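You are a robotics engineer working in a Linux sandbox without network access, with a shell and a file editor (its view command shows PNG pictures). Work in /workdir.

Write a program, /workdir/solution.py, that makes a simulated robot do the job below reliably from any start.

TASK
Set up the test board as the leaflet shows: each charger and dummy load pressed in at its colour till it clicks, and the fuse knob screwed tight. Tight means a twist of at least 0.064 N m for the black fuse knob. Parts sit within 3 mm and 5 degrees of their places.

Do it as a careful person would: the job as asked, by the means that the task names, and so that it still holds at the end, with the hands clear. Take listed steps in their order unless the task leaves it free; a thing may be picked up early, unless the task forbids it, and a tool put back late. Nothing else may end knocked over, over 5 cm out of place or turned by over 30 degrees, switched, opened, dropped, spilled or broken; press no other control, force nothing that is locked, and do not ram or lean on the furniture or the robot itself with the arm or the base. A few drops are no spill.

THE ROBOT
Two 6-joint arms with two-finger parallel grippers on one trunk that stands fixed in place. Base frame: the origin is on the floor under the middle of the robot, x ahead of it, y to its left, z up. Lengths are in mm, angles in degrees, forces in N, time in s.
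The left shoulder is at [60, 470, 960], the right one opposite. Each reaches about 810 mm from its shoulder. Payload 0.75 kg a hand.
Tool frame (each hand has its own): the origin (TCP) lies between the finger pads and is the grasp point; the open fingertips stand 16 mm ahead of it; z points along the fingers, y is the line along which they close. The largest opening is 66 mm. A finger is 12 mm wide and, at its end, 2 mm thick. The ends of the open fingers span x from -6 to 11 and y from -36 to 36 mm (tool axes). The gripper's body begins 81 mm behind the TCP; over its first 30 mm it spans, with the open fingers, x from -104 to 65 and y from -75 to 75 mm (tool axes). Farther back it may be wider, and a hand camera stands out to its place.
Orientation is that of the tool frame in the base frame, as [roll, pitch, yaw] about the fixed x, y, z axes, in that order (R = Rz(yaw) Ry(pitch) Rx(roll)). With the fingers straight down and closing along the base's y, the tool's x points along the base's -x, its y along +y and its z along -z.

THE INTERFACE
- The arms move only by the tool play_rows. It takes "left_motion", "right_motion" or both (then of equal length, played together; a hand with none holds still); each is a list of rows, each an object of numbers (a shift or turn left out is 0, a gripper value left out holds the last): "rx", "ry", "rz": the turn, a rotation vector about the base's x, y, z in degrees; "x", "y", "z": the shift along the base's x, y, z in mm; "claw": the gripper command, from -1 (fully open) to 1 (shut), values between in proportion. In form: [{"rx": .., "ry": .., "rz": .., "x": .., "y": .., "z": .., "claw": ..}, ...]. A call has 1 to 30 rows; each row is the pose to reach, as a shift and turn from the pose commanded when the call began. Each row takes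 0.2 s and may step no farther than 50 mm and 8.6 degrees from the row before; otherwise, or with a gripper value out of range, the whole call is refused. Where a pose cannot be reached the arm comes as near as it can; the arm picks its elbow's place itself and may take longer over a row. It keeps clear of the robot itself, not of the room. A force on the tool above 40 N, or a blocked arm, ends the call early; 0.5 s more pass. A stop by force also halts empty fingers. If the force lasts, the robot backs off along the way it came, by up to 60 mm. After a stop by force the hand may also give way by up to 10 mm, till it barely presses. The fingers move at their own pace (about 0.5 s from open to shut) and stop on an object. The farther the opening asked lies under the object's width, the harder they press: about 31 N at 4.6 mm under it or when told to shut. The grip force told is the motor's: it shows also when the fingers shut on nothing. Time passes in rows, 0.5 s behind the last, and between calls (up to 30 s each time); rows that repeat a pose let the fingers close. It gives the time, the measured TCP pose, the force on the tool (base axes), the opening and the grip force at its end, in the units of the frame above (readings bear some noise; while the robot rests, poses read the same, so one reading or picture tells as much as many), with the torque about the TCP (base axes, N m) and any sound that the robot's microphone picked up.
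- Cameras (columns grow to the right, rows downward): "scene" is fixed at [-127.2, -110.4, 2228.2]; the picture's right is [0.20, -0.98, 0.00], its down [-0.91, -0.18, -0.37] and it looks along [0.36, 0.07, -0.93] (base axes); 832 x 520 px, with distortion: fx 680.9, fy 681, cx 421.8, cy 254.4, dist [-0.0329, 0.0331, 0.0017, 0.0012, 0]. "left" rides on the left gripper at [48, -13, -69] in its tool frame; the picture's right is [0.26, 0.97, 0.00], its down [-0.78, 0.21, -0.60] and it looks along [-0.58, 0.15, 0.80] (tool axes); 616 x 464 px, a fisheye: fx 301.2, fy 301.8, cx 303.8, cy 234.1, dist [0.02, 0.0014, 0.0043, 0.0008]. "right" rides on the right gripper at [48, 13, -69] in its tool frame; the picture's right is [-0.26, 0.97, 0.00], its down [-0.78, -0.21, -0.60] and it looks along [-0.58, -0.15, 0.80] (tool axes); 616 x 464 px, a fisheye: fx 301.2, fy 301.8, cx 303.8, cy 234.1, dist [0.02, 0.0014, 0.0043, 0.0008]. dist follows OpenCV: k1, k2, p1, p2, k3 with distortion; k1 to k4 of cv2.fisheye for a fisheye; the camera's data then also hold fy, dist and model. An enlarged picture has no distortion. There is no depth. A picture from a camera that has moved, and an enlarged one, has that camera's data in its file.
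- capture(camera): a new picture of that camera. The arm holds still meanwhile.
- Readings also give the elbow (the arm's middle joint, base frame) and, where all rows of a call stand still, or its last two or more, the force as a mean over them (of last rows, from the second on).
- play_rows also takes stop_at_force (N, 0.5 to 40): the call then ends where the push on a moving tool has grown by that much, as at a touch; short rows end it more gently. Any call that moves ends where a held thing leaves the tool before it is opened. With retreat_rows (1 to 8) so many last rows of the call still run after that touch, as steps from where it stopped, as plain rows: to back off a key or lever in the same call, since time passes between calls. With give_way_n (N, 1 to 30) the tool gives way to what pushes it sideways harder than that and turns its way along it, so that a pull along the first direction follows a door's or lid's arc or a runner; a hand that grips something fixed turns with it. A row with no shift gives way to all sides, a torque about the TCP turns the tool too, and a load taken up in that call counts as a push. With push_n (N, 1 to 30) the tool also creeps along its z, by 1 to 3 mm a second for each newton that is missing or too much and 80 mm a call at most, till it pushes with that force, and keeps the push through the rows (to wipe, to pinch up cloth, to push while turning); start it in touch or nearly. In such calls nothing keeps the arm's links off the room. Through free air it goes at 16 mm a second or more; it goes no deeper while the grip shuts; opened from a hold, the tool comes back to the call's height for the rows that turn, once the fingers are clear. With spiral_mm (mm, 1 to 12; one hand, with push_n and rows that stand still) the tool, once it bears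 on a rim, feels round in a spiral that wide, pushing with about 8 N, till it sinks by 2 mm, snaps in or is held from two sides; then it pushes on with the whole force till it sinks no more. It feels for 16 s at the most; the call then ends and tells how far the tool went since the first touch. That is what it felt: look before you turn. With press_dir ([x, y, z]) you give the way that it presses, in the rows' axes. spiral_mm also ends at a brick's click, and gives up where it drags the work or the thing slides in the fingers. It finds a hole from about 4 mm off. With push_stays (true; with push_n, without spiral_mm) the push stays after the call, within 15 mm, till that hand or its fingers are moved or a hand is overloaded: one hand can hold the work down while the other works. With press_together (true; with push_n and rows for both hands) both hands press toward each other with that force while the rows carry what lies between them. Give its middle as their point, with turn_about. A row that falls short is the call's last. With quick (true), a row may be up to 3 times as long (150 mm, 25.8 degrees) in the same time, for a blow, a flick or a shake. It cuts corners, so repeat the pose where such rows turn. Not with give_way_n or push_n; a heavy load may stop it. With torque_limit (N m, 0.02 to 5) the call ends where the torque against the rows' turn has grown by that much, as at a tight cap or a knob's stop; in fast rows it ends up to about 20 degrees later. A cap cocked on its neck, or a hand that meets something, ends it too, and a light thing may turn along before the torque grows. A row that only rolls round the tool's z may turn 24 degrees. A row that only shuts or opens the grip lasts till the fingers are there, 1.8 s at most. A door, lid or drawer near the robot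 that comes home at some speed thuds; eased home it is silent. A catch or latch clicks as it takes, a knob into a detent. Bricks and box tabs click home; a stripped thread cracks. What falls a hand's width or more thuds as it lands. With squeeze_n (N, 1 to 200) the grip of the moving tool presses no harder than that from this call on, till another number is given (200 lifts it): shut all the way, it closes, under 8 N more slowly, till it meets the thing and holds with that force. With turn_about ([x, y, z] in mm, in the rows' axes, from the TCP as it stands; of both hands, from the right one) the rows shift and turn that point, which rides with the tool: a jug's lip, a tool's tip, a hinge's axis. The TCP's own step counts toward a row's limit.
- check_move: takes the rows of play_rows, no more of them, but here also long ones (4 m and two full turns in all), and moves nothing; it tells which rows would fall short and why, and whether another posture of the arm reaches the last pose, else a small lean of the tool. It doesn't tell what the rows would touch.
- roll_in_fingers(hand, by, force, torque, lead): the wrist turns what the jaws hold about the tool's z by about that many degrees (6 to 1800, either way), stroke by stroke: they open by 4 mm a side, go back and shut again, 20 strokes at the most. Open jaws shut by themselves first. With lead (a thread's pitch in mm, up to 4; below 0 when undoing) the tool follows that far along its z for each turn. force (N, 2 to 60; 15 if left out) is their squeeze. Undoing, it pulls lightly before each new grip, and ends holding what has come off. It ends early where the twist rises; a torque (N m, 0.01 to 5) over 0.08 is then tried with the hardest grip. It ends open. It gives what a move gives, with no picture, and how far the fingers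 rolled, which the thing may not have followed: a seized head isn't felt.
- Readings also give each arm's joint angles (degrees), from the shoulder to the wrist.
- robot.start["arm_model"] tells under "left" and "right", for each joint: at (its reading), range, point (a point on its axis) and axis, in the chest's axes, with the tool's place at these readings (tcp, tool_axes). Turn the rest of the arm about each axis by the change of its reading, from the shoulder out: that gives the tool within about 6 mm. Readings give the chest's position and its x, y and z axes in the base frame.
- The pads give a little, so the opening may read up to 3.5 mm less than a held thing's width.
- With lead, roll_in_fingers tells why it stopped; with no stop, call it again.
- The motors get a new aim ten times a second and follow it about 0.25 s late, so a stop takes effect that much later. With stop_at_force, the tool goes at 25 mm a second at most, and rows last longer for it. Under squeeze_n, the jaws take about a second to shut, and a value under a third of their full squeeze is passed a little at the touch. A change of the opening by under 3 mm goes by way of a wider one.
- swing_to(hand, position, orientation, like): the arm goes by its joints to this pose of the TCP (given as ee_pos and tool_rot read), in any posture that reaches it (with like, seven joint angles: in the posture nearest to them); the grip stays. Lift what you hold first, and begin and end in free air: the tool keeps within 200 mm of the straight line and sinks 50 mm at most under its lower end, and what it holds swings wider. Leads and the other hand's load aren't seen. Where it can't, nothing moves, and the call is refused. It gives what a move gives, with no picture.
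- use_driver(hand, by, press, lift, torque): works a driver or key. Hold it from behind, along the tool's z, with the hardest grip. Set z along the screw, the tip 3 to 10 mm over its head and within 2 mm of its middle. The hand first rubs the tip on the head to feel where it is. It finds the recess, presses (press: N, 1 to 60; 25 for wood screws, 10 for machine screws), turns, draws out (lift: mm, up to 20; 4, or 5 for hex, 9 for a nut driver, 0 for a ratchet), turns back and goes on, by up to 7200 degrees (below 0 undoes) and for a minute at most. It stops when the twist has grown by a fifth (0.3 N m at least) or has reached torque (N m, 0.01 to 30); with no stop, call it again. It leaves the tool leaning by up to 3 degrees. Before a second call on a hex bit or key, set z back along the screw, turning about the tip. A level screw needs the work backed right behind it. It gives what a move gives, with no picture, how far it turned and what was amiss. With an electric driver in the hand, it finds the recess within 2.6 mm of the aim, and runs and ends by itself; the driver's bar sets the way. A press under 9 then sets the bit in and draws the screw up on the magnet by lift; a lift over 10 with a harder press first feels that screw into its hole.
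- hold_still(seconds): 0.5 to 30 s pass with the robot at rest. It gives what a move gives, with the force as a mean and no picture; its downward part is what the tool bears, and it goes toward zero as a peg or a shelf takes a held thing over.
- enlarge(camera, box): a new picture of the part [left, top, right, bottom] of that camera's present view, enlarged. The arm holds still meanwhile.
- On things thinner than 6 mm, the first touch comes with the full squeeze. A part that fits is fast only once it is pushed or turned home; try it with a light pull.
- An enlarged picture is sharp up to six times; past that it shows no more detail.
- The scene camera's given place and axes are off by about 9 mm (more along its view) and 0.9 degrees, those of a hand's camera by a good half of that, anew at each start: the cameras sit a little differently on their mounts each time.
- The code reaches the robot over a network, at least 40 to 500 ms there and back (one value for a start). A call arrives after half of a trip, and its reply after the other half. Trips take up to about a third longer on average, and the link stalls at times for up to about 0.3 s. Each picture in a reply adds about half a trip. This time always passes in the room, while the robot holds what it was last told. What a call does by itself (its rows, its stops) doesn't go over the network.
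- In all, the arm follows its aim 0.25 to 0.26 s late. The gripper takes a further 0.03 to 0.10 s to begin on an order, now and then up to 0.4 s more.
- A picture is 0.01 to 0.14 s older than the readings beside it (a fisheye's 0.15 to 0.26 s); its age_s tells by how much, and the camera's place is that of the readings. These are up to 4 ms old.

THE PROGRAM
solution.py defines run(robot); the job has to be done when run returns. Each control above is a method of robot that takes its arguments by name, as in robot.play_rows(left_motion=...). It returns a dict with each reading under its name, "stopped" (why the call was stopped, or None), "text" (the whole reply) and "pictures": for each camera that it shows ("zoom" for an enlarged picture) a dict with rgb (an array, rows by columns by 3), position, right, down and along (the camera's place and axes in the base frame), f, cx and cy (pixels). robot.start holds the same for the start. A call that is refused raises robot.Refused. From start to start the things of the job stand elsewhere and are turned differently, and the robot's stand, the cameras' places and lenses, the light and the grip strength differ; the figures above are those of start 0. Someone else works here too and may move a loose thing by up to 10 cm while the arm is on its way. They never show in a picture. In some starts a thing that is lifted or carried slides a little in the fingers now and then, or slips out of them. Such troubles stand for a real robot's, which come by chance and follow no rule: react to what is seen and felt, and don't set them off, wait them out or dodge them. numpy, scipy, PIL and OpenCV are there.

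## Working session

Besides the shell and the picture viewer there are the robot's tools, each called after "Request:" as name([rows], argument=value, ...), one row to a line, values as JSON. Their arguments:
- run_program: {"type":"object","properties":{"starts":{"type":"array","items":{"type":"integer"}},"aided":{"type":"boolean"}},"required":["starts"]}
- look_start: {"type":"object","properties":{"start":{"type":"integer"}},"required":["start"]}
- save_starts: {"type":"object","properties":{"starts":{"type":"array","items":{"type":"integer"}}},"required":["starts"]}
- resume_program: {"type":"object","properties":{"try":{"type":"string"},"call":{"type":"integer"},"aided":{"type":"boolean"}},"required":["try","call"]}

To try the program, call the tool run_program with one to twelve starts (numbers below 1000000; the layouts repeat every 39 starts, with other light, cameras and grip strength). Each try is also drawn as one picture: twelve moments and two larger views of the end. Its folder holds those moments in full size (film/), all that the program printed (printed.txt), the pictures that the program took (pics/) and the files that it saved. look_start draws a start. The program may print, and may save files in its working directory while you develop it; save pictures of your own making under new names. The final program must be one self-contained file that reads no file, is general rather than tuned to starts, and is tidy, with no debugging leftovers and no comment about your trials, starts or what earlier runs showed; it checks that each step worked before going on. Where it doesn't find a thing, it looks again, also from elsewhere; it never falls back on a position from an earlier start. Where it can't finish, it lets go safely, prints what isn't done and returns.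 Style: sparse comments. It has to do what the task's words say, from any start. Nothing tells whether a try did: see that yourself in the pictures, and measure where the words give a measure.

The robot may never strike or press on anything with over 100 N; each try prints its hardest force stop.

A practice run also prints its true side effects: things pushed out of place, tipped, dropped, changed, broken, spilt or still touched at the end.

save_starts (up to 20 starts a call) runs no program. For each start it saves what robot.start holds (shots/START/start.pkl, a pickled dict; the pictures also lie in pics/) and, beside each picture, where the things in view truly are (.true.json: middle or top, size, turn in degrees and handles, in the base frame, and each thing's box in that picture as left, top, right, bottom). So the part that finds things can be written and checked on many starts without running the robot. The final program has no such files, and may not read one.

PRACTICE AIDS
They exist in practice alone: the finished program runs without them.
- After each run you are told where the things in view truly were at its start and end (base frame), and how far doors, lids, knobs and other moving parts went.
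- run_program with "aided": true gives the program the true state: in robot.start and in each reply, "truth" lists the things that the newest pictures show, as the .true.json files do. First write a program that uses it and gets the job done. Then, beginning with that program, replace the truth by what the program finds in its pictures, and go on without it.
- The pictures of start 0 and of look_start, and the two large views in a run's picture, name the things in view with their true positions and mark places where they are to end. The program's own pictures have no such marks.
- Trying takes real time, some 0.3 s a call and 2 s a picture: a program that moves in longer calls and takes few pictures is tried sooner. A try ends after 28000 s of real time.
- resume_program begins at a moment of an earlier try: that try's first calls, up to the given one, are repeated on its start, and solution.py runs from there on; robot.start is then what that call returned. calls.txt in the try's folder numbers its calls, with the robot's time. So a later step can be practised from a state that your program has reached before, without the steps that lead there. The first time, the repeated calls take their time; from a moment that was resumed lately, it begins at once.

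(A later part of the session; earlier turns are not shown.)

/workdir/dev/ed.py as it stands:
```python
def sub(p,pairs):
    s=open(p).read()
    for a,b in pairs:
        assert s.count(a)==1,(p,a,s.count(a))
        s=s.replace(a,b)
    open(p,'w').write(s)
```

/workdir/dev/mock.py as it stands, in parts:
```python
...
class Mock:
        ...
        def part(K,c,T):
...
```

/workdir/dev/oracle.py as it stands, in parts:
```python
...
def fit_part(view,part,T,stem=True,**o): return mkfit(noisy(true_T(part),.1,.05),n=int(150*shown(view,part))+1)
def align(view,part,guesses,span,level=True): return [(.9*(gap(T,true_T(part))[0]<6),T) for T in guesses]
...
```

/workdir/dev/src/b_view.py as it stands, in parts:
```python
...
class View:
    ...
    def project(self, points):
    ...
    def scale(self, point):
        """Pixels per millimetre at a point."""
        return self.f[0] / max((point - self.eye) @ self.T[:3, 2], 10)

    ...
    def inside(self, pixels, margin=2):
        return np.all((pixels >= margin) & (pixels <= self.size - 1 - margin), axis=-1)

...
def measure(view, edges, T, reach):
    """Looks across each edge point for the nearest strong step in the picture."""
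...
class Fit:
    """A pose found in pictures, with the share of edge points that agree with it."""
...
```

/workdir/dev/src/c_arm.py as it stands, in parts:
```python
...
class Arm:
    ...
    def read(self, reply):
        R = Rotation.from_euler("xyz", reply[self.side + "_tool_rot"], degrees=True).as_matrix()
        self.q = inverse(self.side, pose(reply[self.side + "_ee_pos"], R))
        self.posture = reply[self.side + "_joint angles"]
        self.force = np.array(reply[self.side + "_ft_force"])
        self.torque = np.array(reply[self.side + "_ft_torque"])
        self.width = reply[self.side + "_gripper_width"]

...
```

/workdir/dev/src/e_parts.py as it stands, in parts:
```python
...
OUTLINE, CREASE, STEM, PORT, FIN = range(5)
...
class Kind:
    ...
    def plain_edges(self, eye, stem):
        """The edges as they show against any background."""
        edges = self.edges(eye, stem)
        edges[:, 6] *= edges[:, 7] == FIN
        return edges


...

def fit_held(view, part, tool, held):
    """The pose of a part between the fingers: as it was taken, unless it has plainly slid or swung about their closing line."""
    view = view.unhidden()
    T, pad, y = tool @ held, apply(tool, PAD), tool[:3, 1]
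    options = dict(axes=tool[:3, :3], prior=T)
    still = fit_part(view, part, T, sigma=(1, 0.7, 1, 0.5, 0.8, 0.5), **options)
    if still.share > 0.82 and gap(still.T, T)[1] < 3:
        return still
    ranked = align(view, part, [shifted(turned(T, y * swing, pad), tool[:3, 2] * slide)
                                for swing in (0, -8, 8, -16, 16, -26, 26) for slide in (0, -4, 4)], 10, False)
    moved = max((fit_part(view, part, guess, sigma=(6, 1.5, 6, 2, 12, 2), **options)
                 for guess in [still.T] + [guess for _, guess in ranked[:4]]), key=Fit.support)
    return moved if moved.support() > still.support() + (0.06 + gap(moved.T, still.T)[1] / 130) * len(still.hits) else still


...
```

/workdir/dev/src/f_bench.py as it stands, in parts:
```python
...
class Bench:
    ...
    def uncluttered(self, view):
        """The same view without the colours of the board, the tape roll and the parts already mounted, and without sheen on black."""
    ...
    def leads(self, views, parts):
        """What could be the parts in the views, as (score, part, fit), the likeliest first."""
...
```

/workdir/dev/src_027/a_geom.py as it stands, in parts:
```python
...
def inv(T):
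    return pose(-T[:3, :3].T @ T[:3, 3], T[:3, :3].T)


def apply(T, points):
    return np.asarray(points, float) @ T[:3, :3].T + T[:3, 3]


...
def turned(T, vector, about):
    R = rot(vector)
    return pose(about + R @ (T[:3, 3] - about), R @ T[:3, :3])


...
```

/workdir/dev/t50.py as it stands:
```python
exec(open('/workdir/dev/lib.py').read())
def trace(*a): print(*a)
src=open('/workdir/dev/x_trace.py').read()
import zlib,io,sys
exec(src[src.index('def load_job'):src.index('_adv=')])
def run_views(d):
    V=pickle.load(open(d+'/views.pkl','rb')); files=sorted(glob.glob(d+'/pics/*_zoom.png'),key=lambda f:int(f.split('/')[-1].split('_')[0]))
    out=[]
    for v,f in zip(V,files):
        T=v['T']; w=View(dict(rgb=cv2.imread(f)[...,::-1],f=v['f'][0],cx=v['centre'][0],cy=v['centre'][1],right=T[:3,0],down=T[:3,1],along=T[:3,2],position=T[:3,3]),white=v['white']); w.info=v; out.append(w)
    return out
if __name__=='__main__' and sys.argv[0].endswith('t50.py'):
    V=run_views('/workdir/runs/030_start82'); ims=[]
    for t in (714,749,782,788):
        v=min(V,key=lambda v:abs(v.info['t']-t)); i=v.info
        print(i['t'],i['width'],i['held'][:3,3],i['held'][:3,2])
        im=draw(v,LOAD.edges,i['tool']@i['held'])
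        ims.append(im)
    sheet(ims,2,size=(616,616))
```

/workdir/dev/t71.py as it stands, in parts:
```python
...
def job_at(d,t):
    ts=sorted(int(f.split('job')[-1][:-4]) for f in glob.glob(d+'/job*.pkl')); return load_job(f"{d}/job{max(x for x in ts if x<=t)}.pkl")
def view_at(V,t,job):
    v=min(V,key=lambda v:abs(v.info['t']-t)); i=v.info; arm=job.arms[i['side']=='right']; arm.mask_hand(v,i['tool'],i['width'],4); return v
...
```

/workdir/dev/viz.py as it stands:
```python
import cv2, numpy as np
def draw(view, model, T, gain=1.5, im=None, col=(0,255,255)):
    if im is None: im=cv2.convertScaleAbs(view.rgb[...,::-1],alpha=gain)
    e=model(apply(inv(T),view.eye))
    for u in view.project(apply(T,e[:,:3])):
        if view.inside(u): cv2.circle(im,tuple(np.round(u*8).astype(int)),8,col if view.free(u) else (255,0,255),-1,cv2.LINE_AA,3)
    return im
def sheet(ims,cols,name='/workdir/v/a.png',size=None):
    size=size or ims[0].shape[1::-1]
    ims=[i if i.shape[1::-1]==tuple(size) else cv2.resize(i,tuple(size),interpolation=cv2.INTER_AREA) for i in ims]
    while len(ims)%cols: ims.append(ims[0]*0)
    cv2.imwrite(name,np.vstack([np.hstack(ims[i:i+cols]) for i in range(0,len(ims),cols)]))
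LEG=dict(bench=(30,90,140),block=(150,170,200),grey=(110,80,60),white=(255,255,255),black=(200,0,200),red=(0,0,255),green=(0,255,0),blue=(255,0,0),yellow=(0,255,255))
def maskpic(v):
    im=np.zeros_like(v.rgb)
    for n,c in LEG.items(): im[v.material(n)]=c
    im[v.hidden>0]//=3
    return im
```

```bash
cd /workdir/dev; cat src/h_tow.py src/i_survey.py; cat x_trace.py; cat build.sh
```

```text
# ---------------------------------------------------------------- moving the board

BOARD_RIM = rectangle((0, 0, 0), BOARD_HALF, 0, 16)[:, :3]
HANDLES = {"red": 5, "green": 4, "white": 2}        # the chargers that can tow the board, and how well
FEET = 172.0                    # from the board's middle to the feet at either end
MOST_TWIST = 8.0                # N m that towing may ask of an arm's waist


def towed(boards, handle, points):
    """The board's poses when a point of it is drawn a short way; the feet at the other end trail behind."""
    feet = -X * FEET * np.sign(handle[0])
    yaw = heading(points - (boards @ np.r_[feet, 1])[..., :3]) - heading(handle - feet)
    return board_pose(np.concatenate([(points - spin(2, yaw) @ handle)[..., :2], yaw[..., None]], -1))


def towing_force(boards, handle, way):
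    """Roughly what it takes to draw that point along the directions way."""
    axis = boards[..., :3, 0]
    along = (way * axis).sum(-1, keepdims=True)
    return 4200 / (FEET + abs(handle[0])) * (way - along * axis) + 11 * (along + np.tanh(3 * along)) * axis


@dataclass
class Tow:
    """A way to move the board; hold is the tool's pose in the board's frame, and route the way of the charger."""
    cost: float
    part: Part = None
    arm: Arm = None
    hold: np.ndarray = None
    route: np.ndarray = None


class Placing:
    """Judges places of the board by how well the arms could do the remaining work there."""

    def __init__(self, bench, arms, parts):
        self.bench, self.arms, self.parts = bench, arms, parts
        self.needs = [self.ways(part) for part in parts]
        self.screwing = screwing_tools((-40, -20, 0, 20, 40))
        heights = bench.heights(["board"] + bench.mounted())
        self.relief, self.free = Relief(heights, (10,), 8), ndimage.distance_transform_edt(heights < TABLE + 3) * CELL

    def holds(self, part, usable, neighbours):
        """The tool poses, in the board's frame, that hold a seated part and keep clear of its neighbours."""
        grasps, board = self.bench.grasps[part.kind], self.bench.board
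        heights = np.zeros(GRID.shape[:2], np.float32)
        for other in sorted(neighbours, key=lambda other: other.seat[2, 3]):
            body = apply(board @ other.seat, other.kind.body)
            heights[footprint(body)] = body[:, 2].max()
        k = np.unique(np.c_[grasps.width, grasps.lean, grasps.held[:, 1, :2].round()][usable], axis=0, return_index=True)[1]
        tools = part.seat @ grasps.turns[::3 if part.kind is KNOB else 1, None] @ grasps.holding[usable][k]
        clear = np.zeros(tools.shape[:2], bool)
        for j, width in enumerate(grasps.width[usable][k]):
            clear[:, j] = Relief(heights, (2,)).room(board @ tools[:, j], hand_points(width + GAPS[1])) > 0
        return tools[clear]

    def ways(self, part):
        """How the part could be brought to its seat, as (arm, tool poses, added cost)."""
        grasps, found = self.bench.grasps[part.kind], []
        cleared = copy.copy(self.bench)
        cleared.parts = [other for other in self.bench.parts if other.done or not other.sunk]
        picks = Planner(cleared, self.arms, part).picks
        neighbours = [other for other in self.bench.parts[:5 if part.kind is CHARGER else 10] if other is not part]
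        laid = (grasps.lean > 35) & (grasps.lean < 50) & (grasps.width == 2 * part.kind.half[0])
        for arm in self.arms:
            for usable, cost in ((picks[arm][0] > 0.5, 0), (laid, 4 if part.kind is CHARGER else 9)):
                found.append((arm, self.holds(part, usable & grasps.fits, neighbours), cost))
        return sorted((way for way in found if len(way[1])), key=lambda way: way[2])

    def costs(self, boards):
        def cost(slack):
            return 0.25 * np.clip(11 - slack, 0, None) + (slack < 4) * (20 + 0.5 * (4 - slack))
        total = np.min([cost(np.sort(arm.slack(boards[:, None] @ self.screwing))[:, 2]) for arm in self.arms], 0) * 2
        for part, ways in zip(self.parts, self.needs):
            best = np.full(len(boards), 500.0)
            for arm, tools, extra in ways:
                open_ = best > extra
                best[open_] = np.minimum(best[open_], extra + cost(arm.slack(boards[open_, None] @ tools).max(1)))
            beside = (np.linalg.inv(boards) @ np.r_[apply(part.T, part.kind.middle), 1])[:, :2]
            total += best + np.interp(norm(np.clip(np.abs(beside) - BOARD_HALF, 0, None)), (40, 150), (1 if part.sunk else 3 + 8 * part.failures, 0))
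        return total

    def routes(self, handle, random, count=500, steps=30, step=15.0):
        """Ways with one bend for a point of the board: directions, board poses, and how far the board has room."""
        first, bend, corner = random.uniform((-180, -110, 0), (180, 110, 16), (count, 3)).T[..., None]
        ways = spin(2, first + bend * (np.arange(steps) > corner))[..., 0]
        boards = [np.tile(self.bench.board, (count, 1, 1))]
        for k in range(1, steps):
            boards.append(towed(boards[-1], handle, (boards[-1] @ np.r_[handle, 1])[:, :3] + step * ways[:, k]))
        boards = np.stack(boards, 1)
        room = self.free[cells(BOARD_RIM @ np.swapaxes(boards[..., :3, :3], -1, -2) + boards[..., None, :3, 3])]
        return ways, boards, np.minimum.accumulate(np.all(room >= np.minimum(room[0, 0] - 2, 18), -1), 1)

    def best_tow(self, part, random, cost):
        """The best way to tow the board by a mounted charger, if it brings the cost below the given one."""
        handle, grasps = SOCKETS[part.colour], self.bench.grasps[CHARGER]
        holds = self.holds(part, grasps.fits & (grasps.width == 2 * CHARGER.half[0]), [p for p in self.bench.mounted() if p is not part])
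        ways, boards, roomy = self.routes(handle, random)
        points = (boards @ np.r_[handle, 1])[..., :3]
        slack = np.zeros((len(self.arms),) + roomy.shape + (len(holds),))
        for own, arm in zip(slack, self.arms):
            twist = np.abs(np.cross(points - shoulder(arm.side), towing_force(boards, handle, ways))[..., 2]) / 1000
            able = np.minimum.accumulate(roomy & (twist < MOST_TWIST), 1)
            own[able] = np.minimum(arm.slack(boards[able][:, None] @ holds), arm.slack(pose(Z * 50) @ self.bench.board @ holds) + 4)
        slack = np.minimum.accumulate(slack, 2)
        route, end = np.nonzero(slack.max((0, 3), initial=0)[:, 2:].T > 4)[::-1]
        if not len(route):
            return Tow(cost)
        places = np.c_[points[route, end + 2, :2] / 20, heading(boards[route, end + 2, :3, 0]) / 4].round()
        distinct = np.unique(places, axis=0, return_index=True)[1]
        route, end = route[distinct], end[distinct] + 2
        costs = self.costs(boards[route, end]) + 5 + 0.15 * end
        for k in [k for k in np.argsort(costs)[:40] if costs[k] < cost]:
            own = slack[:, route[k], end[k]]
            merit = np.where(own > 4, np.minimum(own, 12) - 10 * holds[:, 2, 2], 0)
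            for side, hold in zip(*np.unravel_index(np.argsort(-merit, None)[:min(4, np.sum(own > 4))], own.shape)):
                if self.relief.room(boards[route[k], :end[k] + 1] @ holds[hold], hand_points(44)).min() > 0:
                    return Tow(costs[k], part, self.arms[side], holds[hold], points[route[k], :end[k] + 1])
        return Tow(cost)

    def search(self, random):
        """The best tow, or None if the board lies well enough."""
        best = Tow(self.costs(self.bench.board[None])[0])
        trace('cost now', best.cost)
        for part in self.bench.mounted():
            if part.kind is CHARGER and part.colour in HANDLES and best.cost > 7:
                best = min(best, self.best_tow(part, random, best.cost), key=lambda tow: tow.cost)
        return best if best.part else None

# ---------------------------------------------------------------- moving about and looking

OVERVIEWS = [(460, 130), (520, 410), (460, -30), (520, -310)]
SEARCHES = [(340, -380), (620, -100), (620, 200), (340, 380), (330, 0)]
WORKPLACE = (np.abs(GRID[..., 0] - 480) < 250) & (np.abs(GRID[..., 1] - 60) < 530)


def patch(centre, half, n=7):
    """A square grid of points around a centre."""
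    steps = np.linspace(-half, half, n)
    return np.array([(x, y, 0) for x in steps for y in steps]) + centre


class Surveyor:
    """Moves the arms about and keeps track of what is on the bench."""

    def __init__(self, robot):
        self.arms = [Arm(robot, side) for side in SIDES]
        self.bench = Bench()
        self.random = np.random.default_rng(1)

    def ways_up(self, arm, q):
        """Ways from joint positions into freer air, each as (straight part, further positions)."""
        T = arm.tool_at(q)
        hub = np.r_[q[0], 0, 100, 0, 75, q[5]]
        ways = [([q], []), ([q], [hub])]
        for rise in (40, 90, 150):
            path = np.vstack([q, arm.straight(shifted(T, Z * rise), 22, T)])
            if 16 < path[:, 2].min() and path[:, 2].max() < 155 and path[:, 4].min() > 7 and np.abs(np.diff(path, axis=0)).max() < 25:
                ways += [(list(path) + [path[-1]], more) for more in ([], [hub])]
        return ways

    def travel(self, arm, goal, width=None):
        """Takes an arm to joint positions on a way that keeps clear of everything; the other arm makes room."""
        for other in self.arms:
            if other is not arm and norm(other.q - PARKED) > 8 and np.any(goal != PARKED):
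                self.park(other)
        relief = Relief(self.bench.heights([arm.part]), (4, 10, 20), 10)
        points, options = arm.outline(max(arm.width, width or 0)), []
        for (up, out), (down, back) in itertools.product(self.ways_up(arm, arm.q), self.ways_up(arm, goal)):
            stops = [up[-1]] + out + back + [down[-1]]
            middle = [q for a, b in zip(stops, stops[1:]) for q in np.linspace(a, b, int(np.abs((b - a) * PACE).max()) + 2)[1:]]
            options.append((up[1:] + middle + down[-2::-1], middle))
        best = np.inf, None
        for path, middle in sorted(options, key=lambda option: len(option[0])):
            if len(path) - 2.5 * relief.margins[-1] < best[0]:
                room = relief.room(arm.tool_at(np.array(middle)), points).min()
                best = min(best, (len(path) - 2.5 * room if room else np.inf, path), key=lambda option: option[0])
        if best[1] is None:
            raise Trouble("there is no clear way for the " + arm.side + " arm")
        arm.go(best[1], width=width)
        if arm.adrift:
            arm.anchor()

    def park(self, arm):
        self.travel(arm, PARKED)

    def viewpoints(self, arm, points, distance, lowest):
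        """Clear and reachable tool poses that face the points, with the share of them that each shows."""
        n, draw, target = 2500, self.random.uniform, points.mean(0)
        T = np.tile(np.eye(4), (n, 1, 1))
        T[:, :3, :3] = tool_axes(heading(target - shoulder(arm.side)) + draw(-80, 80, n), draw(-20, 40, n), draw(-130, 130, n))
        aim = unit(Z + draw(0.3, 1.6, (n, 1)) * arm.camera[:3, 2])
        T[:, :3, 3] = target - np.einsum("nij,nj->ni", T[:, :3, :3], arm.camera[:3, 3] + aim * draw(*distance, (n, 1)))
        T = T[(arm.slack(T) > 6) & (T[:, 2, 3] > lowest) & (T[:, 1, 3] < 500)]
        T = T[Relief(self.bench.heights([arm.part]), (30,), 30).room(T, arm.outline(OPEN)) > 0]
        if not len(T):
            raise Trouble("there is no place to look from")
        return T, arm.sight(T, points, OPEN if arm.part is None else arm.width)

    def overlook(self, arm, points, distance, lowest=880, slant=0):
        """A picture of the points from straight above, or at a slant from any side, which gets round glare."""
        T, shown = self.viewpoints(arm, points, distance, lowest)
        steep = unit((T @ arm.camera)[:, :3, 3] - points.mean(0)) @ (spin(2, self.random.uniform(0, 360)) @ unit(Z + X * slant))
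        best = np.argmax(shown + 1.5 * steep - np.abs(arm.joints(T) - arm.q).max(1) / 900)
        self.travel(arm, arm.joints(T[best]), OPEN if arm.part is None else None)
        return arm.look(points)

    def nearest(self, point):
        holding = [arm for arm in self.arms if arm.part is not None]
        return min(holding or self.arms, key=lambda arm: norm(point - shoulder(arm.side)))

    def overview(self, centre, half=240):
        centre = np.r_[centre[:2], TABLE]
        return self.overlook(self.nearest(centre), patch(centre, half), (half * 1.1 + 165, half * 1.1 + 295), 820 + half)

    def sight_board(self, arm, count):
        """Looks at the board from postures that differ as much as can be."""
        points = apply(self.bench.board, BOARD_BOX * (1.15, 1.6, 1))
        T, shown = self.viewpoints(arm, apply(self.bench.board, BOARD_EDGES[::12, :3]), (230, 350), 940)
        Q = arm.joints(T[shown >= np.quantile(shown, 0.6)])
        chosen, found = [np.argmax(norm(Q - Q.mean(0)))], []
        while len(chosen) < count + 3:
            chosen.append(np.argmax(np.min([norm((Q - Q[k]) * (2, 1.5, 1, 1.5, 1.5, 0.7)) for k in chosen], 0)))
        for k in sorted(chosen[:count], key=lambda k: Q[k, 5]) + chosen[count:]:
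            if len(found) < count:
                self.travel(arm, Q[k], OPEN)
                view = arm.look(points)
                fit = search_board(view, place_of(self.bench.board), sigma=(30, 30, 15, 5, 5, 5))
                if fit.share > 0.7 and fit.count > 200:
                    view.white = arm.white = white_of(view, fit.T)
                    found.append((view, inv(view.T) @ fit.T))
        if len(found) < 3:
            raise Trouble("the board could not be seen well")
        return found

    def prepare(self):
        """Finds the board, learns from it how the arms and their cameras truly stand, and finds everything else."""
        bench, sightings = self.bench, []
        for arm in self.arms:
            arm.anchor()
        views = [self.overview(centre) for centre in OVERVIEWS]
        fit = max((search_board(view, sigma=(40, 40, 15, 4, 4, 10)) for view in views), key=Fit.merit)
        if fit.share < 0.6:
            raise Trouble("the board was not found")
        bench.board = board_pose(place_of(fit.T))
        for arm in self.arms[::-1]:
            sightings += self.sight_board(arm, 5)
        bench.board = board_pose(calibrate(self.arms, sightings, place_of(bench.board)))
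        for view in views + [view for view, _ in sightings]:
            view.arm.place(view)
            view.white, view.masks = view.arm.white, None
        bench.observe(views)
        for view, _ in sightings:
            bench.note_bare(view)
        for _ in range(4):
            unseen = cv2.blur((WORKPLACE & ~bench.seen).astype(np.float32), (60, 60))
            if unseen.max() > 0.2:
                bench.observe([self.overview(GRID[np.unravel_index(unseen.argmax(), unseen.shape)], 150)])

    def find_board(self):
        """Looks at the board anew, first around the place where it should be; returns the view."""
        bench = self.bench
        for attempt in range(4):
            points = apply(bench.board, BOARD_BOX * ((1.3, 3, 1) if attempt else (1.15, 1.9, 1)))
            view = self.overlook(self.nearest(bench.board[:3, 3] + Y * 60 * (-1) ** attempt * attempt), points, (300, 420), 950)
            fit = search_board(view, place_of(bench.board) if attempt < 2 else None, sigma=(40, 40, 1, 0.4, 0.4, 12))
            seen = copy.copy(view)
            for part in bench.mounted():
                view.hide(apply(fit.T @ part.seat, part.kind.body))
            fit = fit_board(view, fit.T, sigma=(10, 10, 1, 0.4, 0.4, 3))
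            if fit.share > 0.7 and fit.count > 130:
                bench.set_board(board_pose(place_of(fit.T)))
                bench.note_bare(view)
                return seen
        raise Trouble("the board was not found")

    def inspect(self, part, slant):
        """Takes a close look at how a part rests where it seems to be."""
        middle = apply(part.T, part.kind.middle)
        view = self.overlook(self.nearest(middle), patch(middle, 55), (200, 330), 890, slant)
        self.bench.confirm(view, part)
        self.bench.note_bare(view)

    def seated(self, part, view=None):
        """Whether the part shows in its seat, in the given view or in any of some closer ones."""
        part.T = self.bench.board @ part.seat
        points = apply(part.T, corners(part.kind.low - 30, part.kind.high + 30))
        closer = (self.overlook(self.nearest(part.T[:3, 3]), points, (220, 340), 950, slant) for slant in (0.6, 0.8, 0.6))
        return any(self.bench.shows(view, part) for view in itertools.chain([view] * (view is not None), closer))

    def find(self, part):
        """Makes sure of a part's pose: follows its leads, and looks for more near its last place and all over the bench."""
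        places = [] if part.T is None else [(part.T[:3, 3], 170), (part.T[:3, 3], 240)]
        places += [(np.array(centre) + self.random.normal(0, 30, 2), 220) for centre in OVERVIEWS + SEARCHES]
        slants = itertools.cycle((0, 0.6, 0.6))
        while not part.sure:
            if part.leads:
                part.T = part.leads.pop(0)
                self.inspect(part, next(slants))
            elif places:
                centre, half = places.pop(0)
                self.bench.observe([self.overview(np.clip(centre[:2], (330, -450), (640, 480)), half)])
            elif self.seated(part):
                part.done = part.sure = part.sunk = True
            else:
                part.T = None
                raise Trouble("the " + part.name + " was not found")

import os
np.set_printoptions(precision=2,suppress=True,linewidth=250)
_log=open('trace.txt','w')
def _f(v):
    if isinstance(v,(float,np.floating)): return f'{v:.2f}'
    if isinstance(v,tuple): return '('+' '.join(map(_f,v))+')'
    return ' '.join(str(v).split())
def trace(*a): print(_calls[0],*map(_f,a),file=_log,flush=True)
_calls=[0]; _read=Arm.read
def _r(self,reply):
    _calls[0]=round(reply['time_s'])
    if reply.get('stopped'): trace('STOP',reply['stopped'])
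    _read(self,reply)
Arm.read=_r
_call=Arm.call
def _c(self,control,**k):
    reply=_call(self,control,**k); h=[r for r in reply['text'].splitlines() if r.startswith('heard')]
    if h: trace('SOUND',h)
    return reply
Arm.call=_c
_rec=Job.recover
def _rc(self):
    import sys; trace('TROUBLE',sys.exc_info()[1]); _rec(self)
Job.recover=_rc

import pickle,zlib,time as _time
_t0=_time.time(); _n=[0]
def _dump(job,name):
    robots=[a.robot for a in job.arms]; keep=[a.lens for a in job.arms]
    for a in job.arms: a.robot=None; a.lens={**a.lens,'rgb':np.zeros((464,616,3),np.uint8)}
    def plain(o): return o
    class P(pickle.Pickler):
        def persistent_id(self,o):
            if isinstance(o,Kind): return 'K'+o.name
            if isinstance(o,type) and o.__name__ in('Job','Arm','Bench','Part','View','Grasps'): return 'C'+o.__name__
    import io; b=io.BytesIO(); P(b).dump(job); open(name,'wb').write(zlib.compress(b.getvalue(),1))
    for a,r,k in zip(job.arms,robots,keep): a.robot=r; a.lens=k
def load_job(name):
    import io
    class U(pickle.Unpickler):
        def persistent_load(self,p): return globals()[p[1:].upper() if p[0]=='K' else p[1:]]
    return U(io.BytesIO(zlib.decompress(open(name,'rb').read()))).load()
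_adv=Job.advance
def _a(self,parts):
    _dump(self,f'job{_calls[0]}.pkl'); trace('--- advance wall',round(_time.time()-_t0),'cpu',round(_time.process_time())); return _adv(self,parts)
Job.advance=_a
_look=Arm.look; _views=[]
def _l(self,points):
    v=_look(self,points); P=self.part
    _views.append(dict(t=_calls[0],side=self.side,q=self.q,width=self.width,T=v.T,f=v.f,centre=v.centre,white=self.white,tool=self.tool,told=v.told,held=self.held,part=P and P.name)); pickle.dump(_views,open('views.pkl','wb')); return v
Arm.look=_l

_play=Arm.play; _plays=[]
def _p(self,commands,width=None,**k):
    import sys
    rec=dict(side=self.side,q0=self.q.copy(),c0=self.command.copy(),cs=np.array(commands),sag=self.sag.copy(),fr=self.friction.copy(),who=[sys._getframe(i).f_code.co_name for i in range(1,5)],held=self.part and self.part.name)
    out=_play(self,commands,width,**k); rec.update(t=_calls[0],q=self.q.copy(),stop=out,force=self.force,torque=self.torque,joints=_last[0][self.side+'_joint angles'] if _last[0] else None); _plays.append(rec)
    if len(_plays)%10==0: pickle.dump(_plays,open('plays.pkl','wb'))
    return out
Arm.play=_p
_last=[None]; _r2=Arm.read
def _r3(self,reply):
    _last[0]=reply if self.side+'_joint angles' in reply else None; _r2(self,reply)
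Arm.read=_r3
#!/bin/bash
# build.sh [experiment.py]
cd /workdir/dev; cat src/*.py $1 > ../solution.py; python3 -m py_compile ../solution.py && wc -l ../solution.py
```

```bash
cd /workdir/runs/040_start216; cat printed.txt; ls | head -50; grep -n "" trace.txt | sed -n 1,200p | cut -c1-220 | awk -F: '{print}' | grep -n -i -E "white|TROUBLE" | head -80; cat /workdir/dev/t85.py
```

```text
Trying again: the white charger did not go home
Trying again: the white charger did not go home
Trying again: the white charger did not go home
Trying again: the white load did not find its hole
The board is set up.
calls.txt
film
film.png
job1064.pkl
job1145.pkl
job116.pkl
job1171.pkl
job1240.pkl
job1246.pkl
job1259.pkl
job1310.pkl
job291.pkl
job430.pkl
job493.pkl
job574.pkl
job617.pkl
job660.pkl
job680.pkl
job744.pkl
job792.pkl
job867.pkl
job942.pkl
job988.pkl
pics
plays.pkl
printed.txt
solution.py
trace.txt
views.pkl
56:56:499 refined white charger True (1.58 0.20)
57:57:516 gripped white charger left 0.50 34.70 (36 36) [ 0.77 43.73 91.93 -19.39 84.5 -17.04]
59:59:526 held white charger 0.75 124 [-0.1 -1.12 -0.14] [ 0.14 -0.11 0.1 ]
67:67:564 TROUBLE the white charger did not go home
69:69:576 held white charger 0.72 118 [-0.36 -0.05 -0.29] [ 0.05 -0.17 0.06]
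77:77:608 TROUBLE the white charger did not go home
79:79:619 held white charger 0.72 141 [-0.24 0.02 -0.11] [ 1.26 -0.68 1.29]
87:87:651 TROUBLE the white charger did not go home
89:89:665 held white charger 0.66 107 [-1.78 0.73 -0.45] [-1.37 -0.33 -0.97]
91:91:695 refined white charger True (1.60 0.40)
92:92:706 gripped white charger left 0.43 35.30 (36 36) [ -0.26 32.19 118.38 -48.31 59.59 -30.28]
94:94:719 held white charger 0.93 153 [ 0.25 -1.47 -0.81] [ 0.22 0.23 -0.6 ]
160:160:1069 refined white load True (1.47 1.97)
161:161:1099 gripped white load right 0.87 13.00 (14 14) [ 12.48 59.4 43.93 23.35 79.05 -101.89]
163:163:1108 held white load 0.83 101 [ 0.16 0.19 -0.73] [-0.07 0.1 -0.1 ]
168:168:1137 TROUBLE the white load did not find its hole
170:170:1148 held white load 0.83 100 [-0.45 -0.09 -0.23] [ 0.09 -0.12 -0.16]
exec(open('/workdir/dev/t71.py').read().split("if sys.argv[0]")[0])
ims=[]
for d,ts in (('037_start195',(706,722,743,774)),('037_start200',(828,848))):
    d='/workdir/runs/'+d; V=run_views(d)
    for t in ts:
        job=job_at(d,t); part=job.bench.parts[5]; v=view_at(V,t,job); u=job.bench.uncluttered(v)
        fits=[fit_part(u,part,T,not part.sunk,sigma=(6,6,1,1.2,1.2,8)) for T in (part.T,align(u,part,[part.T],14)[0][1])]
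        print(t,part.sunk,[(round(f.share,2),f.count,round(align(u,part,[f.T],2)[0][0],2),(f.T-part.T)[:3,3].round(1)) for f in fits])
        c=v.rgb.copy(); c[u.material('red')]=(255,0,255); c[v.hidden>0]//=2
        f=max(fits,key=Fit.merit)
        for p in v.project(apply(f.T,part.kind.body)): cv2.circle(c,tuple(p.astype(int)),3,(0,255,0),-1)
        ims+=[v.rgb,c]
sheet([i[...,::-1] for i in ims],4,size=(400,400))
```

```bash
cd /workdir/runs/040_start216; sed -n 1,100p trace.txt | cut -c1-200; cat /workdir/dev/t71.py; cat /workdir/dev/lib.py
```

```text
116 --- advance wall 1167 cpu 117
238 refined green charger True (2.45 0.77)
257 gripped green charger left 0.54 35.00 (36 36) [-24.48 36.22 84.05 -1.39 60.72 -23.6 ]
257 plan 0 11.18 False
264 held green charger 0.90 121 [0.83 1.07 3.71] [0.08 0.42 0.55]
264 seat 0.99 160 [-0.24 0.15 -0.16] [-0.01 0.13 0.01]
274 hover 1.12 [-1.83 0.76 4.89] [ -39.56 46.76 54.42 -1.49 79.92 -113.67]
276 in [-0.62 -0.26 -2.74]
278 down 8 [-0.52 -0.38 -6.24]
281 down 19.00 [ -0.42 -0.21 -13.72]
284 SOUND ['heard: snap']
284 pressed 13 True
284 home True [ -0.36 -0.17 -19.83]
291 --- advance wall 1434 cpu 150
291 cost now 276.80
291 tow 20.25 green charger right 16 [476.87 108.49 795. ] [340.56 -69.9 795. ] -0.67
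318 gripped green charger right 0.84 35.20 [np.float64(36.0)] [ 49.51 57.25 54.5 39.43 27.27 126.15]
321 haul [560.65 88.23 165.78] [ 0.62 -0.64 -0. ] [-0. -0. -3.] [ 2.39 -0.92 2.19 0.61 1.59 -1.08] 34.80
325 haul [538.9 66.65 173.54] [ 1.99 -0.48 -0. ] [ 0.01 -0.15 -3. ] [ 1.98 -0.41 1.41 -0.95 2.44 0.02] 34.80
329 haul [ 515.2 44.79 -179.52] [ 0.57 -0.27 -0. ] [ 0.4 0.07 -3. ] [ 2.05 -0.42 1.8 -1.14 2.36 0.11] 34.90
332 haul [ 488.91 22.86 -173.58] [ 0.41 -0.61 -0. ] [ 0.49 0.07 -3. ] [ 1.82 -0.27 1.84 -1.41 2.66 -0.01] 34.90
336 haul [ 461.86 -0.4 -168.22] [-0.4 0.34 -0. ] [ 0.48 -0.12 -3. ] [ 1.84 -0.38 2.34 -1.52 1.82 -0.19] 35.10
340 haul [ 433.99 -24. -163.69] [-0.57 -0.13 -0. ] [ 0.44 -0.03 -3. ] [ 1.64 -0.28 2.31 -2.25 1.87 0.1 ] 35.10
342 haul [ 422.6 -33.04 -162.16] [ 0.58 0.23 -0. ] [ 0.29 -0.16 -3. ] [ 1.55 -0.02 2.12 -2.16 2.07 -0.16] 35.20
348 pressed 18 True
355 expected [ 422.6 -33.04 -162.16]
358 found [ 425.7 -32.56 -163.63]
358 cost now 13.00
372 refined red charger True (1.55 2.37)
384 gripped red charger left 0.74 34.60 (36 36) [-28.78 31.95 104.76 73.45 20.55 -95.4 ]
384 plan 41 7.55 False
392 held red charger 0.96 158 [-1.06 -1.05 1.15] [0.19 2.97 0.03]
392 seat 0.99 97 [-0.49 1.46 -0.08] [ 0.14 -0.03 0.23]
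412 hover 1.40 [-1.27 0.45 5.06] [-33.71 56.08 48.26 -39.37 45.98 60.07]
415 in [-0.5 -0.57 -1.41]
417 down 8 [ 0.08 -0.02 -5.92]
419 down 19.00 [ -0.21 0.24 -13.14]
422 SOUND ['heard: snap']
422 pressed 13 True
422 home True [ -0.03 0.14 -19.43]
430 --- advance wall 1680 cpu 157
430 cost now 13.00
436 refined blue charger True (0.99 0.56)
452 gripped blue charger left 0.63 35.00 (36 36) [-22.31 44.96 71.08 11.44 43.24 -29.29]
452 plan 24 10.53 False
460 held blue charger 0.90 133 [-1.78 -1. 0.65] [-0.12 0.21 0.07]
460 seat 0.99 185 [-0.65 1.02 0.25] [ 0.19 -0.03 0.13]
475 hover 0.73 [-0.31 0.58 2.9 ] [-47.41 50.37 51.96 -13.56 57.07 30.83]
477 in [0.43 0.29 0.48]
479 down 8 [ 0.38 0.3 -5.32]
482 down 19.00 [ -0.18 0.01 -13.11]
485 SOUND ['heard: snap']
485 pressed 13 True
485 home True [ -0.19 0.12 -19.58]
493 --- advance wall 1792 cpu 161
499 refined white charger True (1.58 0.20)
516 gripped white charger left 0.50 34.70 (36 36) [ 0.77 43.73 91.93 -19.39 84.5 -17.04]
516 plan 48 8.04 False
526 held white charger 0.75 124 [-0.1 -1.12 -0.14] [ 0.14 -0.11 0.1 ]
526 seat 1.00 100 [-0.65 1.41 -0.21] [ 0.1 -0.03 0.17]
548 hover 1.27 [-0.15 0.84 5.13] [-38.02 45.89 69.3 -53.17 33.94 73.06]
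551 in [ 0.87 -0.93 -4.4 ]
553 down 8 [ 1.17 -0.67 -10.14]
555 down 19.00 [ 1.06 -0.91 -19.59]
564 pressed 25 False
564 home False [ 0.83 -0.3 -19.98]
564 TROUBLE the white charger did not go home
574 --- advance wall 1951 cpu 164
576 held white charger 0.72 118 [-0.36 -0.05 -0.29] [ 0.05 -0.17 0.06]
576 seat 0.99 93 [-0.77 1.44 -0.14] [ 0.09 -0. 0.15]
592 hover 1.25 [-0.76 1.24 4.92] [-38.11 46.27 68.31 -51.23 34.42 70.45]
594 in [-0.55 -0.52 -3.66]
596 down 8 [-0.17 0.26 -7.98]
599 down 19.00 [ -0.84 0.89 -17.01]
608 pressed 25 False
608 home False [ -0.76 0.43 -19.81]
608 TROUBLE the white charger did not go home
617 --- advance wall 2055 cpu 166
619 held white charger 0.72 141 [-0.24 0.02 -0.11] [ 1.26 -0.68 1.29]
619 seat 0.99 83 [-0.57 1.43 -0.23] [0.1 0.06 0.09]
634 hover 0.34 [-0.54 0.37 4.55] [-38.66 45.62 69.49 -49.81 32.45 68.1 ]
636 in [-0.34 -0.21 -1.11]
639 down 8 [-0.17 -0.34 -8.56]
641 down 19.00 [ -0.21 0.42 -18.1 ]
651 pressed 25 False
651 home False [ -0.67 0.79 -19.3 ]
651 TROUBLE the white charger did not go home
660 --- advance wall 2158 cpu 168
665 held white charger 0.66 107 [-1.78 0.73 -0.45] [-1.37 -0.33 -0.97]
680 --- advance wall 2194 cpu 170
695 refined white charger True (1.60 0.40)
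706 gripped white charger left 0.43 35.30 (36 36) [ -0.26 32.19 118.38 -48.31 59.59 -30.28]
706 plan 48 8.04 False
719 held white charger 0.93 153 [ 0.25 -1.47 -0.81] [ 0.22 0.23 -0.6 ]
719 seat 1.00 99 [-0.79 1.44 -0.11] [ 0.16 -0.07 0.2 ]
726 hover 0.85 [-0.62 0.05 3.59] [-37.88 46.14 69.33 -53.9 33.82 73.62]
728 in [-0.08 -0.54 -3.15]
730 down 8 [-0.02 0.19 -5.54]
734 down 19.00 [ -0.23 0.77 -12.58]
737 SOUND ['heard: snap']
exec(open('/workdir/dev/t50.py').read().split("if __name__")[0])
def job_at(d,t):
    ts=sorted(int(f.split('job')[-1][:-4]) for f in glob.glob(d+'/job*.pkl')); return load_job(f"{d}/job{max(x for x in ts if x<=t)}.pkl")
def view_at(V,t,job):
    v=min(V,key=lambda v:abs(v.info['t']-t)); i=v.info; arm=job.arms[i['side']=='right']; arm.mask_hand(v,i['tool'],i['width'],4); return v
if sys.argv[0].endswith('t71.py'):
  ims=[]
  for d,t0,t1,k in (('036_start164',1047,1075,10),('036_start194',765,800,10)):
    d='/workdir/runs/'+d; V=run_views(d); job=job_at(d,t0); part=job.bench.parts[k]
    for w in V:
        if t0<=w.info['t']<=t1:
            v=view_at(V,w.info['t'],job); u=job.bench.uncluttered(v)
            P=list(job.bench.patches(u,part))
            print(w.info['t'],w.info['side'],'white',v.white,'scale %.1f'%v.scale(v.on_level(v.centre,TABLE)),[(p.round(),) +(lambda s,f:(round(s,2),f and round(f.share,2)))(*recognise(u,part,p,job.bench.levels(u,p))) for p in P])
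            c=v.rgb.copy(); c[u.material(part.colour)]=(255,0,255); ims.append(np.hstack([v.rgb,c]) if len(ims)<0 else c)
            pix=v.project(apply(part.T,part.kind.middle)).astype(int)
            if v.inside(pix,10): print('   tints',np.median((tints(v.image(1.0))-v.white)[pix[1]-6:pix[1]+6,pix[0]-6:pix[0]+6].reshape(-1,3),0),v.rgb[pix[1],pix[0]])
  sheet([i[...,::-1] for i in ims],4,size=(380,380))
import glob,pickle,json,time
for _f in sorted(glob.glob('/workdir/dev/src/*.py')): exec(compile(open(_f).read(),_f,'exec'))
exec(open('/workdir/dev/viz.py').read())
np.set_printoptions(precision=2,suppress=True,linewidth=200)
```

```bash
cd /workdir/dev; cat t50.py | head -40; cat viz.py; cat > t90.py <<'E'
exec(open('/workdir/dev/t71.py').read().split("if sys.argv[0]")[0])
d='/workdir/runs/040_start216'; V=run_views(d)
job=job_at(d,493); part=job.bench.parts[1]; print(part.T,part.sure)
ims=[]
for w in V:
    t=w.info['t']
    if t>500: break
    v=view_at(V,t,job); p=v.project(apply(part.T,part.kind.middle))
    if v.inside(p,20) and v.scale(part.T[:3,3])>1.5:
        u=job.bench.uncluttered(v); s=v.scale(part.T[:3,3])
        out=[]
        for T in (part.T,turned(part.T,Z*180,apply(part.T,part.kind.middle))):
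            f=fit_part(u,part,T,True,sigma=(10,10,1,1,1,15))
            e=part.kind.plain_edges(apply(inv(f.T),v.eye),True)
            ee,_,_,_=measure(u,e,f.T,2)
            out.append((round(f.share,2),f.count,len(f.hits), f.hits[ee[:,7]==STEM].sum() if len(ee)==len(f.hits) else None,(ee[:,7]==STEM).sum()))
        print(t,round(s,1),out)
        h=int(50*s); c=cv2.getRectSubPix(v.rgb,(2*h,2*h),tuple(map(float,p))); ims.append(c)
sheet([i[...,::-1] for i in ims],4,size=(400,400))
E
python3 t90.py
```

```text
exec(open('/workdir/dev/lib.py').read())
def trace(*a): print(*a)
src=open('/workdir/dev/x_trace.py').read()
import zlib,io,sys
exec(src[src.index('def load_job'):src.index('_adv=')])
def run_views(d):
    V=pickle.load(open(d+'/views.pkl','rb')); files=sorted(glob.glob(d+'/pics/*_zoom.png'),key=lambda f:int(f.split('/')[-1].split('_')[0]))
    out=[]
    for v,f in zip(V,files):
        T=v['T']; w=View(dict(rgb=cv2.imread(f)[...,::-1],f=v['f'][0],cx=v['centre'][0],cy=v['centre'][1],right=T[:3,0],down=T[:3,1],along=T[:3,2],position=T[:3,3]),white=v['white']); w.info=v; out.append(w)
    return out
if __name__=='__main__' and sys.argv[0].endswith('t50.py'):
    V=run_views('/workdir/runs/030_start82'); ims=[]
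    for t in (714,749,782,788):
        v=min(V,key=lambda v:abs(v.info['t']-t)); i=v.info
        print(i['t'],i['width'],i['held'][:3,3],i['held'][:3,2])
        im=draw(v,LOAD.edges,i['tool']@i['held'])
        ims.append(im)
    sheet(ims,2,size=(616,616))
import cv2, numpy as np
def draw(view, model, T, gain=1.5, im=None, col=(0,255,255)):
    if im is None: im=cv2.convertScaleAbs(view.rgb[...,::-1],alpha=gain)
    e=model(apply(inv(T),view.eye))
    for u in view.project(apply(T,e[:,:3])):
        if view.inside(u): cv2.circle(im,tuple(np.round(u*8).astype(int)),8,col if view.free(u) else (255,0,255),-1,cv2.LINE_AA,3)
    return im
def sheet(ims,cols,name='/workdir/v/a.png',size=None):
    size=size or ims[0].shape[1::-1]
    ims=[i if i.shape[1::-1]==tuple(size) else cv2.resize(i,tuple(size),interpolation=cv2.INTER_AREA) for i in ims]
    while len(ims)%cols: ims.append(ims[0]*0)
    cv2.imwrite(name,np.vstack([np.hstack(ims[i:i+cols]) for i in range(0,len(ims),cols)]))
LEG=dict(bench=(30,90,140),block=(150,170,200),grey=(110,80,60),white=(255,255,255),black=(200,0,200),red=(0,0,255),green=(0,255,0),blue=(255,0,0),yellow=(0,255,255))
def maskpic(v):
    im=np.zeros_like(v.rgb)
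    for n,c in LEG.items(): im[v.material(n)]=c
    im[v.hidden>0]//=3
    return im
[[ -0.45   0.01   0.89 359.24]
 [  0.89  -0.     0.45 386.83]
 [  0.     1.    -0.   761.61]
 [  0.     0.     0.     1.  ]] True
159 4.0 [(0.75, 121, 161, np.int64(2), np.int64(42)), (0.87, 146, 167, np.int64(27), np.int64(48))]
499 3.7 [(0.69, 116, 169, np.int64(1), np.int64(34)), (0.9, 147, 163, np.int64(33), np.int64(48))]
```

View /workdir/v/a.png

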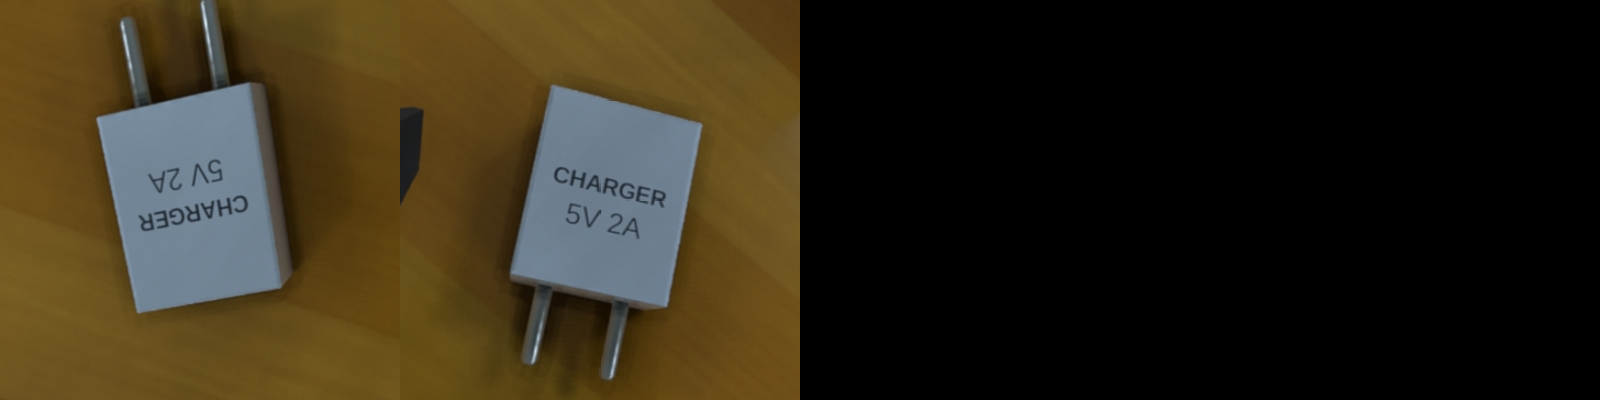

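```bash
cd /workdir/dev; cat > t91.py <<'E'
exec(open('/workdir/dev/t71.py').read().split("if sys.argv[0]")[0])
d='/workdir/runs/040_start216'; V=run_views(d)
job=job_at(d,159); part=job.bench.parts[1]; print(part.T,part.sure)
_fp=fit_part
def fit_part(view,part,T,stem=True,**o):
    f=_fp(view,part,T,stem,**o); print('  fit',T[:3,2].round(2),'->',f.T[:3,2].round(2),f.T[:3,3].round(1),round(f.share,2),f.count,len(f.hits),round(align(view,part,[f.T],2)[0][0],2)); return f
for t in (159,499):
    v=view_at(V,t,job); print(t, v.info['t'])
    for s,p,f in job.bench.leads([v],[part]): print(s,f.T[:3,2],f.T[:3,3])
E
python3 t91.py
```

```text
[[  0.46   0.01  -0.89 398.14]
 [ -0.89  -0.02  -0.46 408.72]
 [ -0.02   1.    -0.   761.99]
 [  0.     0.     0.     1.  ]] False
159 159
  fit [0.87 0.5  0.  ] -> [ 0.89  0.45 -0.  ] [359.2 386.8 761.6] 0.75 121 161 0.85
  fit [-0.87 -0.5   0.  ] -> [-0.89 -0.45 -0.03] [397.4 409.7 762.6] 0.68 114 167 0.84
  fit [0. 0. 1.] -> [-0.04 -0.02  1.  ] [385.  393.8 769.3] 0.5 68 135 0.88
  fit [0.87 0.5  0.  ] -> [0.89 0.45 0.03] [360.7 384.3 767.7] 0.42 66 159 0.68
  fit [-0.87 -0.5   0.  ] -> [-0.89 -0.45 -0.04] [400.  404.2 768.4] 0.5 97 195 0.68
  fit [-0.83 -0.48  0.28] -> [-0.87 -0.46  0.19] [398.  406.3 761. ] 0.56 116 209 0.81
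  fit [ 0. -0. -1.] -> [ 0.02 -0.07 -1.  ] [376.1 395.6 794.7] 0.32 54 169 0.75
1.6013934360527844 [ 0.89  0.45 -0.  ] [359.24 386.83 761.61]
499 499
  fit [0.87 0.5  0.  ] -> [ 0.89  0.45 -0.  ] [360.1 388.2 761.5] 0.69 116 169 0.9
  fit [-0.87 -0.5   0.  ] -> [-0.89 -0.45  0.  ] [399.4 407.9 761.4] 0.9 147 163 0.9
  fit [-0.83 -0.48  0.28] -> [-0.89 -0.44  0.13] [399.4 408.  760.5] 0.8 99 124 0.88
  fit [ 0.78  0.45 -0.42] -> [ 0.83  0.41 -0.37] [360.1 388.  773.4] 0.65 125 193 0.87
  fit [0. 0. 1.] -> [-0.  0.  1.] [392.5 399.4 769.2] 0.44 73 167 0.73
1.8009654707703855 [-0.89 -0.45  0.  ] [399.39 407.86 761.44]
```

```bash
cd /workdir/dev; PYTHONPATH=. python3 - <<'E'
from ed import sub
sub('src/e_parts.py',[('''def fit_held(view''','''def fit_resting(view, part, guesses, sunk, loose):
    """The best fit of a part that rests about as guessed; one that lies may do so either way round."""
    def fit(T):
        flat = np.abs(T[2, :3]).max() > 0.99
        return fit_part(view, part, T, not sunk, sigma=loose * np.array((1, 1, 0.1, 0.15, 0.15, 1.4) if flat else (1, 1, 0.45, 0.7, 0.7, 1.4)))
    best = max(map(fit, guesses), key=Fit.merit)
    for _ in range(2 * (abs(best.T[2, 2]) < 0.15)):
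        best = max(best, fit(turned(best.T, Z * 180, apply(best.T, part.kind.middle))), key=Fit.support)
    best.sunk = sunk
    return best


def fit_held(view''')])
E
cd /workdir/runs; for d in 03[2-7]_* 040_*; do [ -f $d/trace.txt ] && awk -v d=$d '/gripped/{side=$5} /plan/{lean=$3} / held /{name=$3" "$4; sh=$5} / in \[/{tin=$0} /home True/{print d,name,side,lean,sh,"OK",substr($0,index($0,"["))} /TROUBLE.*(hole|home)/{print d,name,side,lean,sh,"FAIL",substr(tin,index(tin,"["))}' $d/trace.txt; done > /tmp/ins.txt; grep -c OK /tmp/ins.txt; grep FAIL /tmp/ins.txt
```

```text
201
032_start112 white charger left 34 0.78 FAIL [-1.5 0.71 1.13]
032_start112 white load right 24 0.92 FAIL [ 1.48 2.74 -0.02]
032_start112 black knob right 12 0.78 FAIL [-0.04 0.13 0.35]
033_start121 green charger left 34 0.84 FAIL [-0.81 1.26 1.77]
033_start121 green charger left 34 0.89 FAIL [-0.37 0.45 -2.01]
033_start121 green charger left 34 0.87 FAIL [-0.46 3.29 1.69]
036_start164 yellow charger left 55 0.79 FAIL [-0.04 0.22 -1.24]
036_start164 yellow charger left 55 0.91 FAIL [ 0.06 0.61 -2.04]
036_start185 green charger left 24 0.89 FAIL [-0.19 0.81 -0.31]
036_start185 red load right 41 0.94 FAIL [-1.71 -0.42 1.02]
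036_start194 yellow load right 34 0.87 FAIL [0.76 0.8 0.06]
036_start194 yellow load right 34 0.87 FAIL [1.68 1.62 0.37]
037_start195 white load right 24 0.83 FAIL [-3.1 0.85 0.41]
037_start196 red charger left 0 0.89 FAIL [-2.32 0.91 0.42]
037_start197 green charger left 12 0.91 FAIL [-1.58 -3.56 -0.31]
037_start197 blue charger left 55 0.94 FAIL [3.9 3.58 0.31]
037_start198 white charger right 41 0.93 FAIL [-0.06 0.44 -1.48]
037_start198 blue charger left 48 0.86 FAIL [-4.37 -6.31 0.12]
037_start200 green charger left 55 0.90 FAIL [-0.66 -0.13 -2.08]
040_start205 yellow load right 24 0.98 FAIL [ 0.06 1.86 -0.56]
040_start207 blue charger left 41 0.93 FAIL [-0.71 -0.58 -1.89]
040_start207 blue charger left 41 0.91 FAIL [-0.17 0.28 -0.38]
040_start207 blue charger left 41 0.87 FAIL [ 0.68 -0.44 -1.4 ]
040_start207 blue charger left 41 0.86 FAIL [-0.46 1.39 -1.41]
040_start212 yellow charger left 41 0.96 FAIL [0.25 0.57 1.22]
040_start212 white charger left 41 0.86 FAIL [ 0.43 0.09 -1.52]
040_start213 yellow load right 48 0.97 FAIL [-0.64 -0.67 -1.18]
040_start214 white charger left 34 0.81 FAIL [ 0.54 -0.03 0.78]
040_start214 white charger left 34 0.70 FAIL [-1.88 -0.54 -0.18]
040_start214 white charger left 34 0.76 FAIL [0.41 1.47 0.44]
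040_start214 blue charger left 41 0.93 FAIL [-0.7 0.37 -2.01]
040_start214 blue charger left 41 0.88 FAIL [0.08 0.77 0.79]
040_start216 white charger left 48 0.75 FAIL [ 0.87 -0.93 -4.4 ]
040_start216 white charger left 48 0.72 FAIL [-0.55 -0.52 -3.66]
040_start216 white charger left 48 0.72 FAIL [-0.34 -0.21 -1.11]
040_start216 white load right 24 0.83 FAIL [-1.27 -1.83 -0.46]
```

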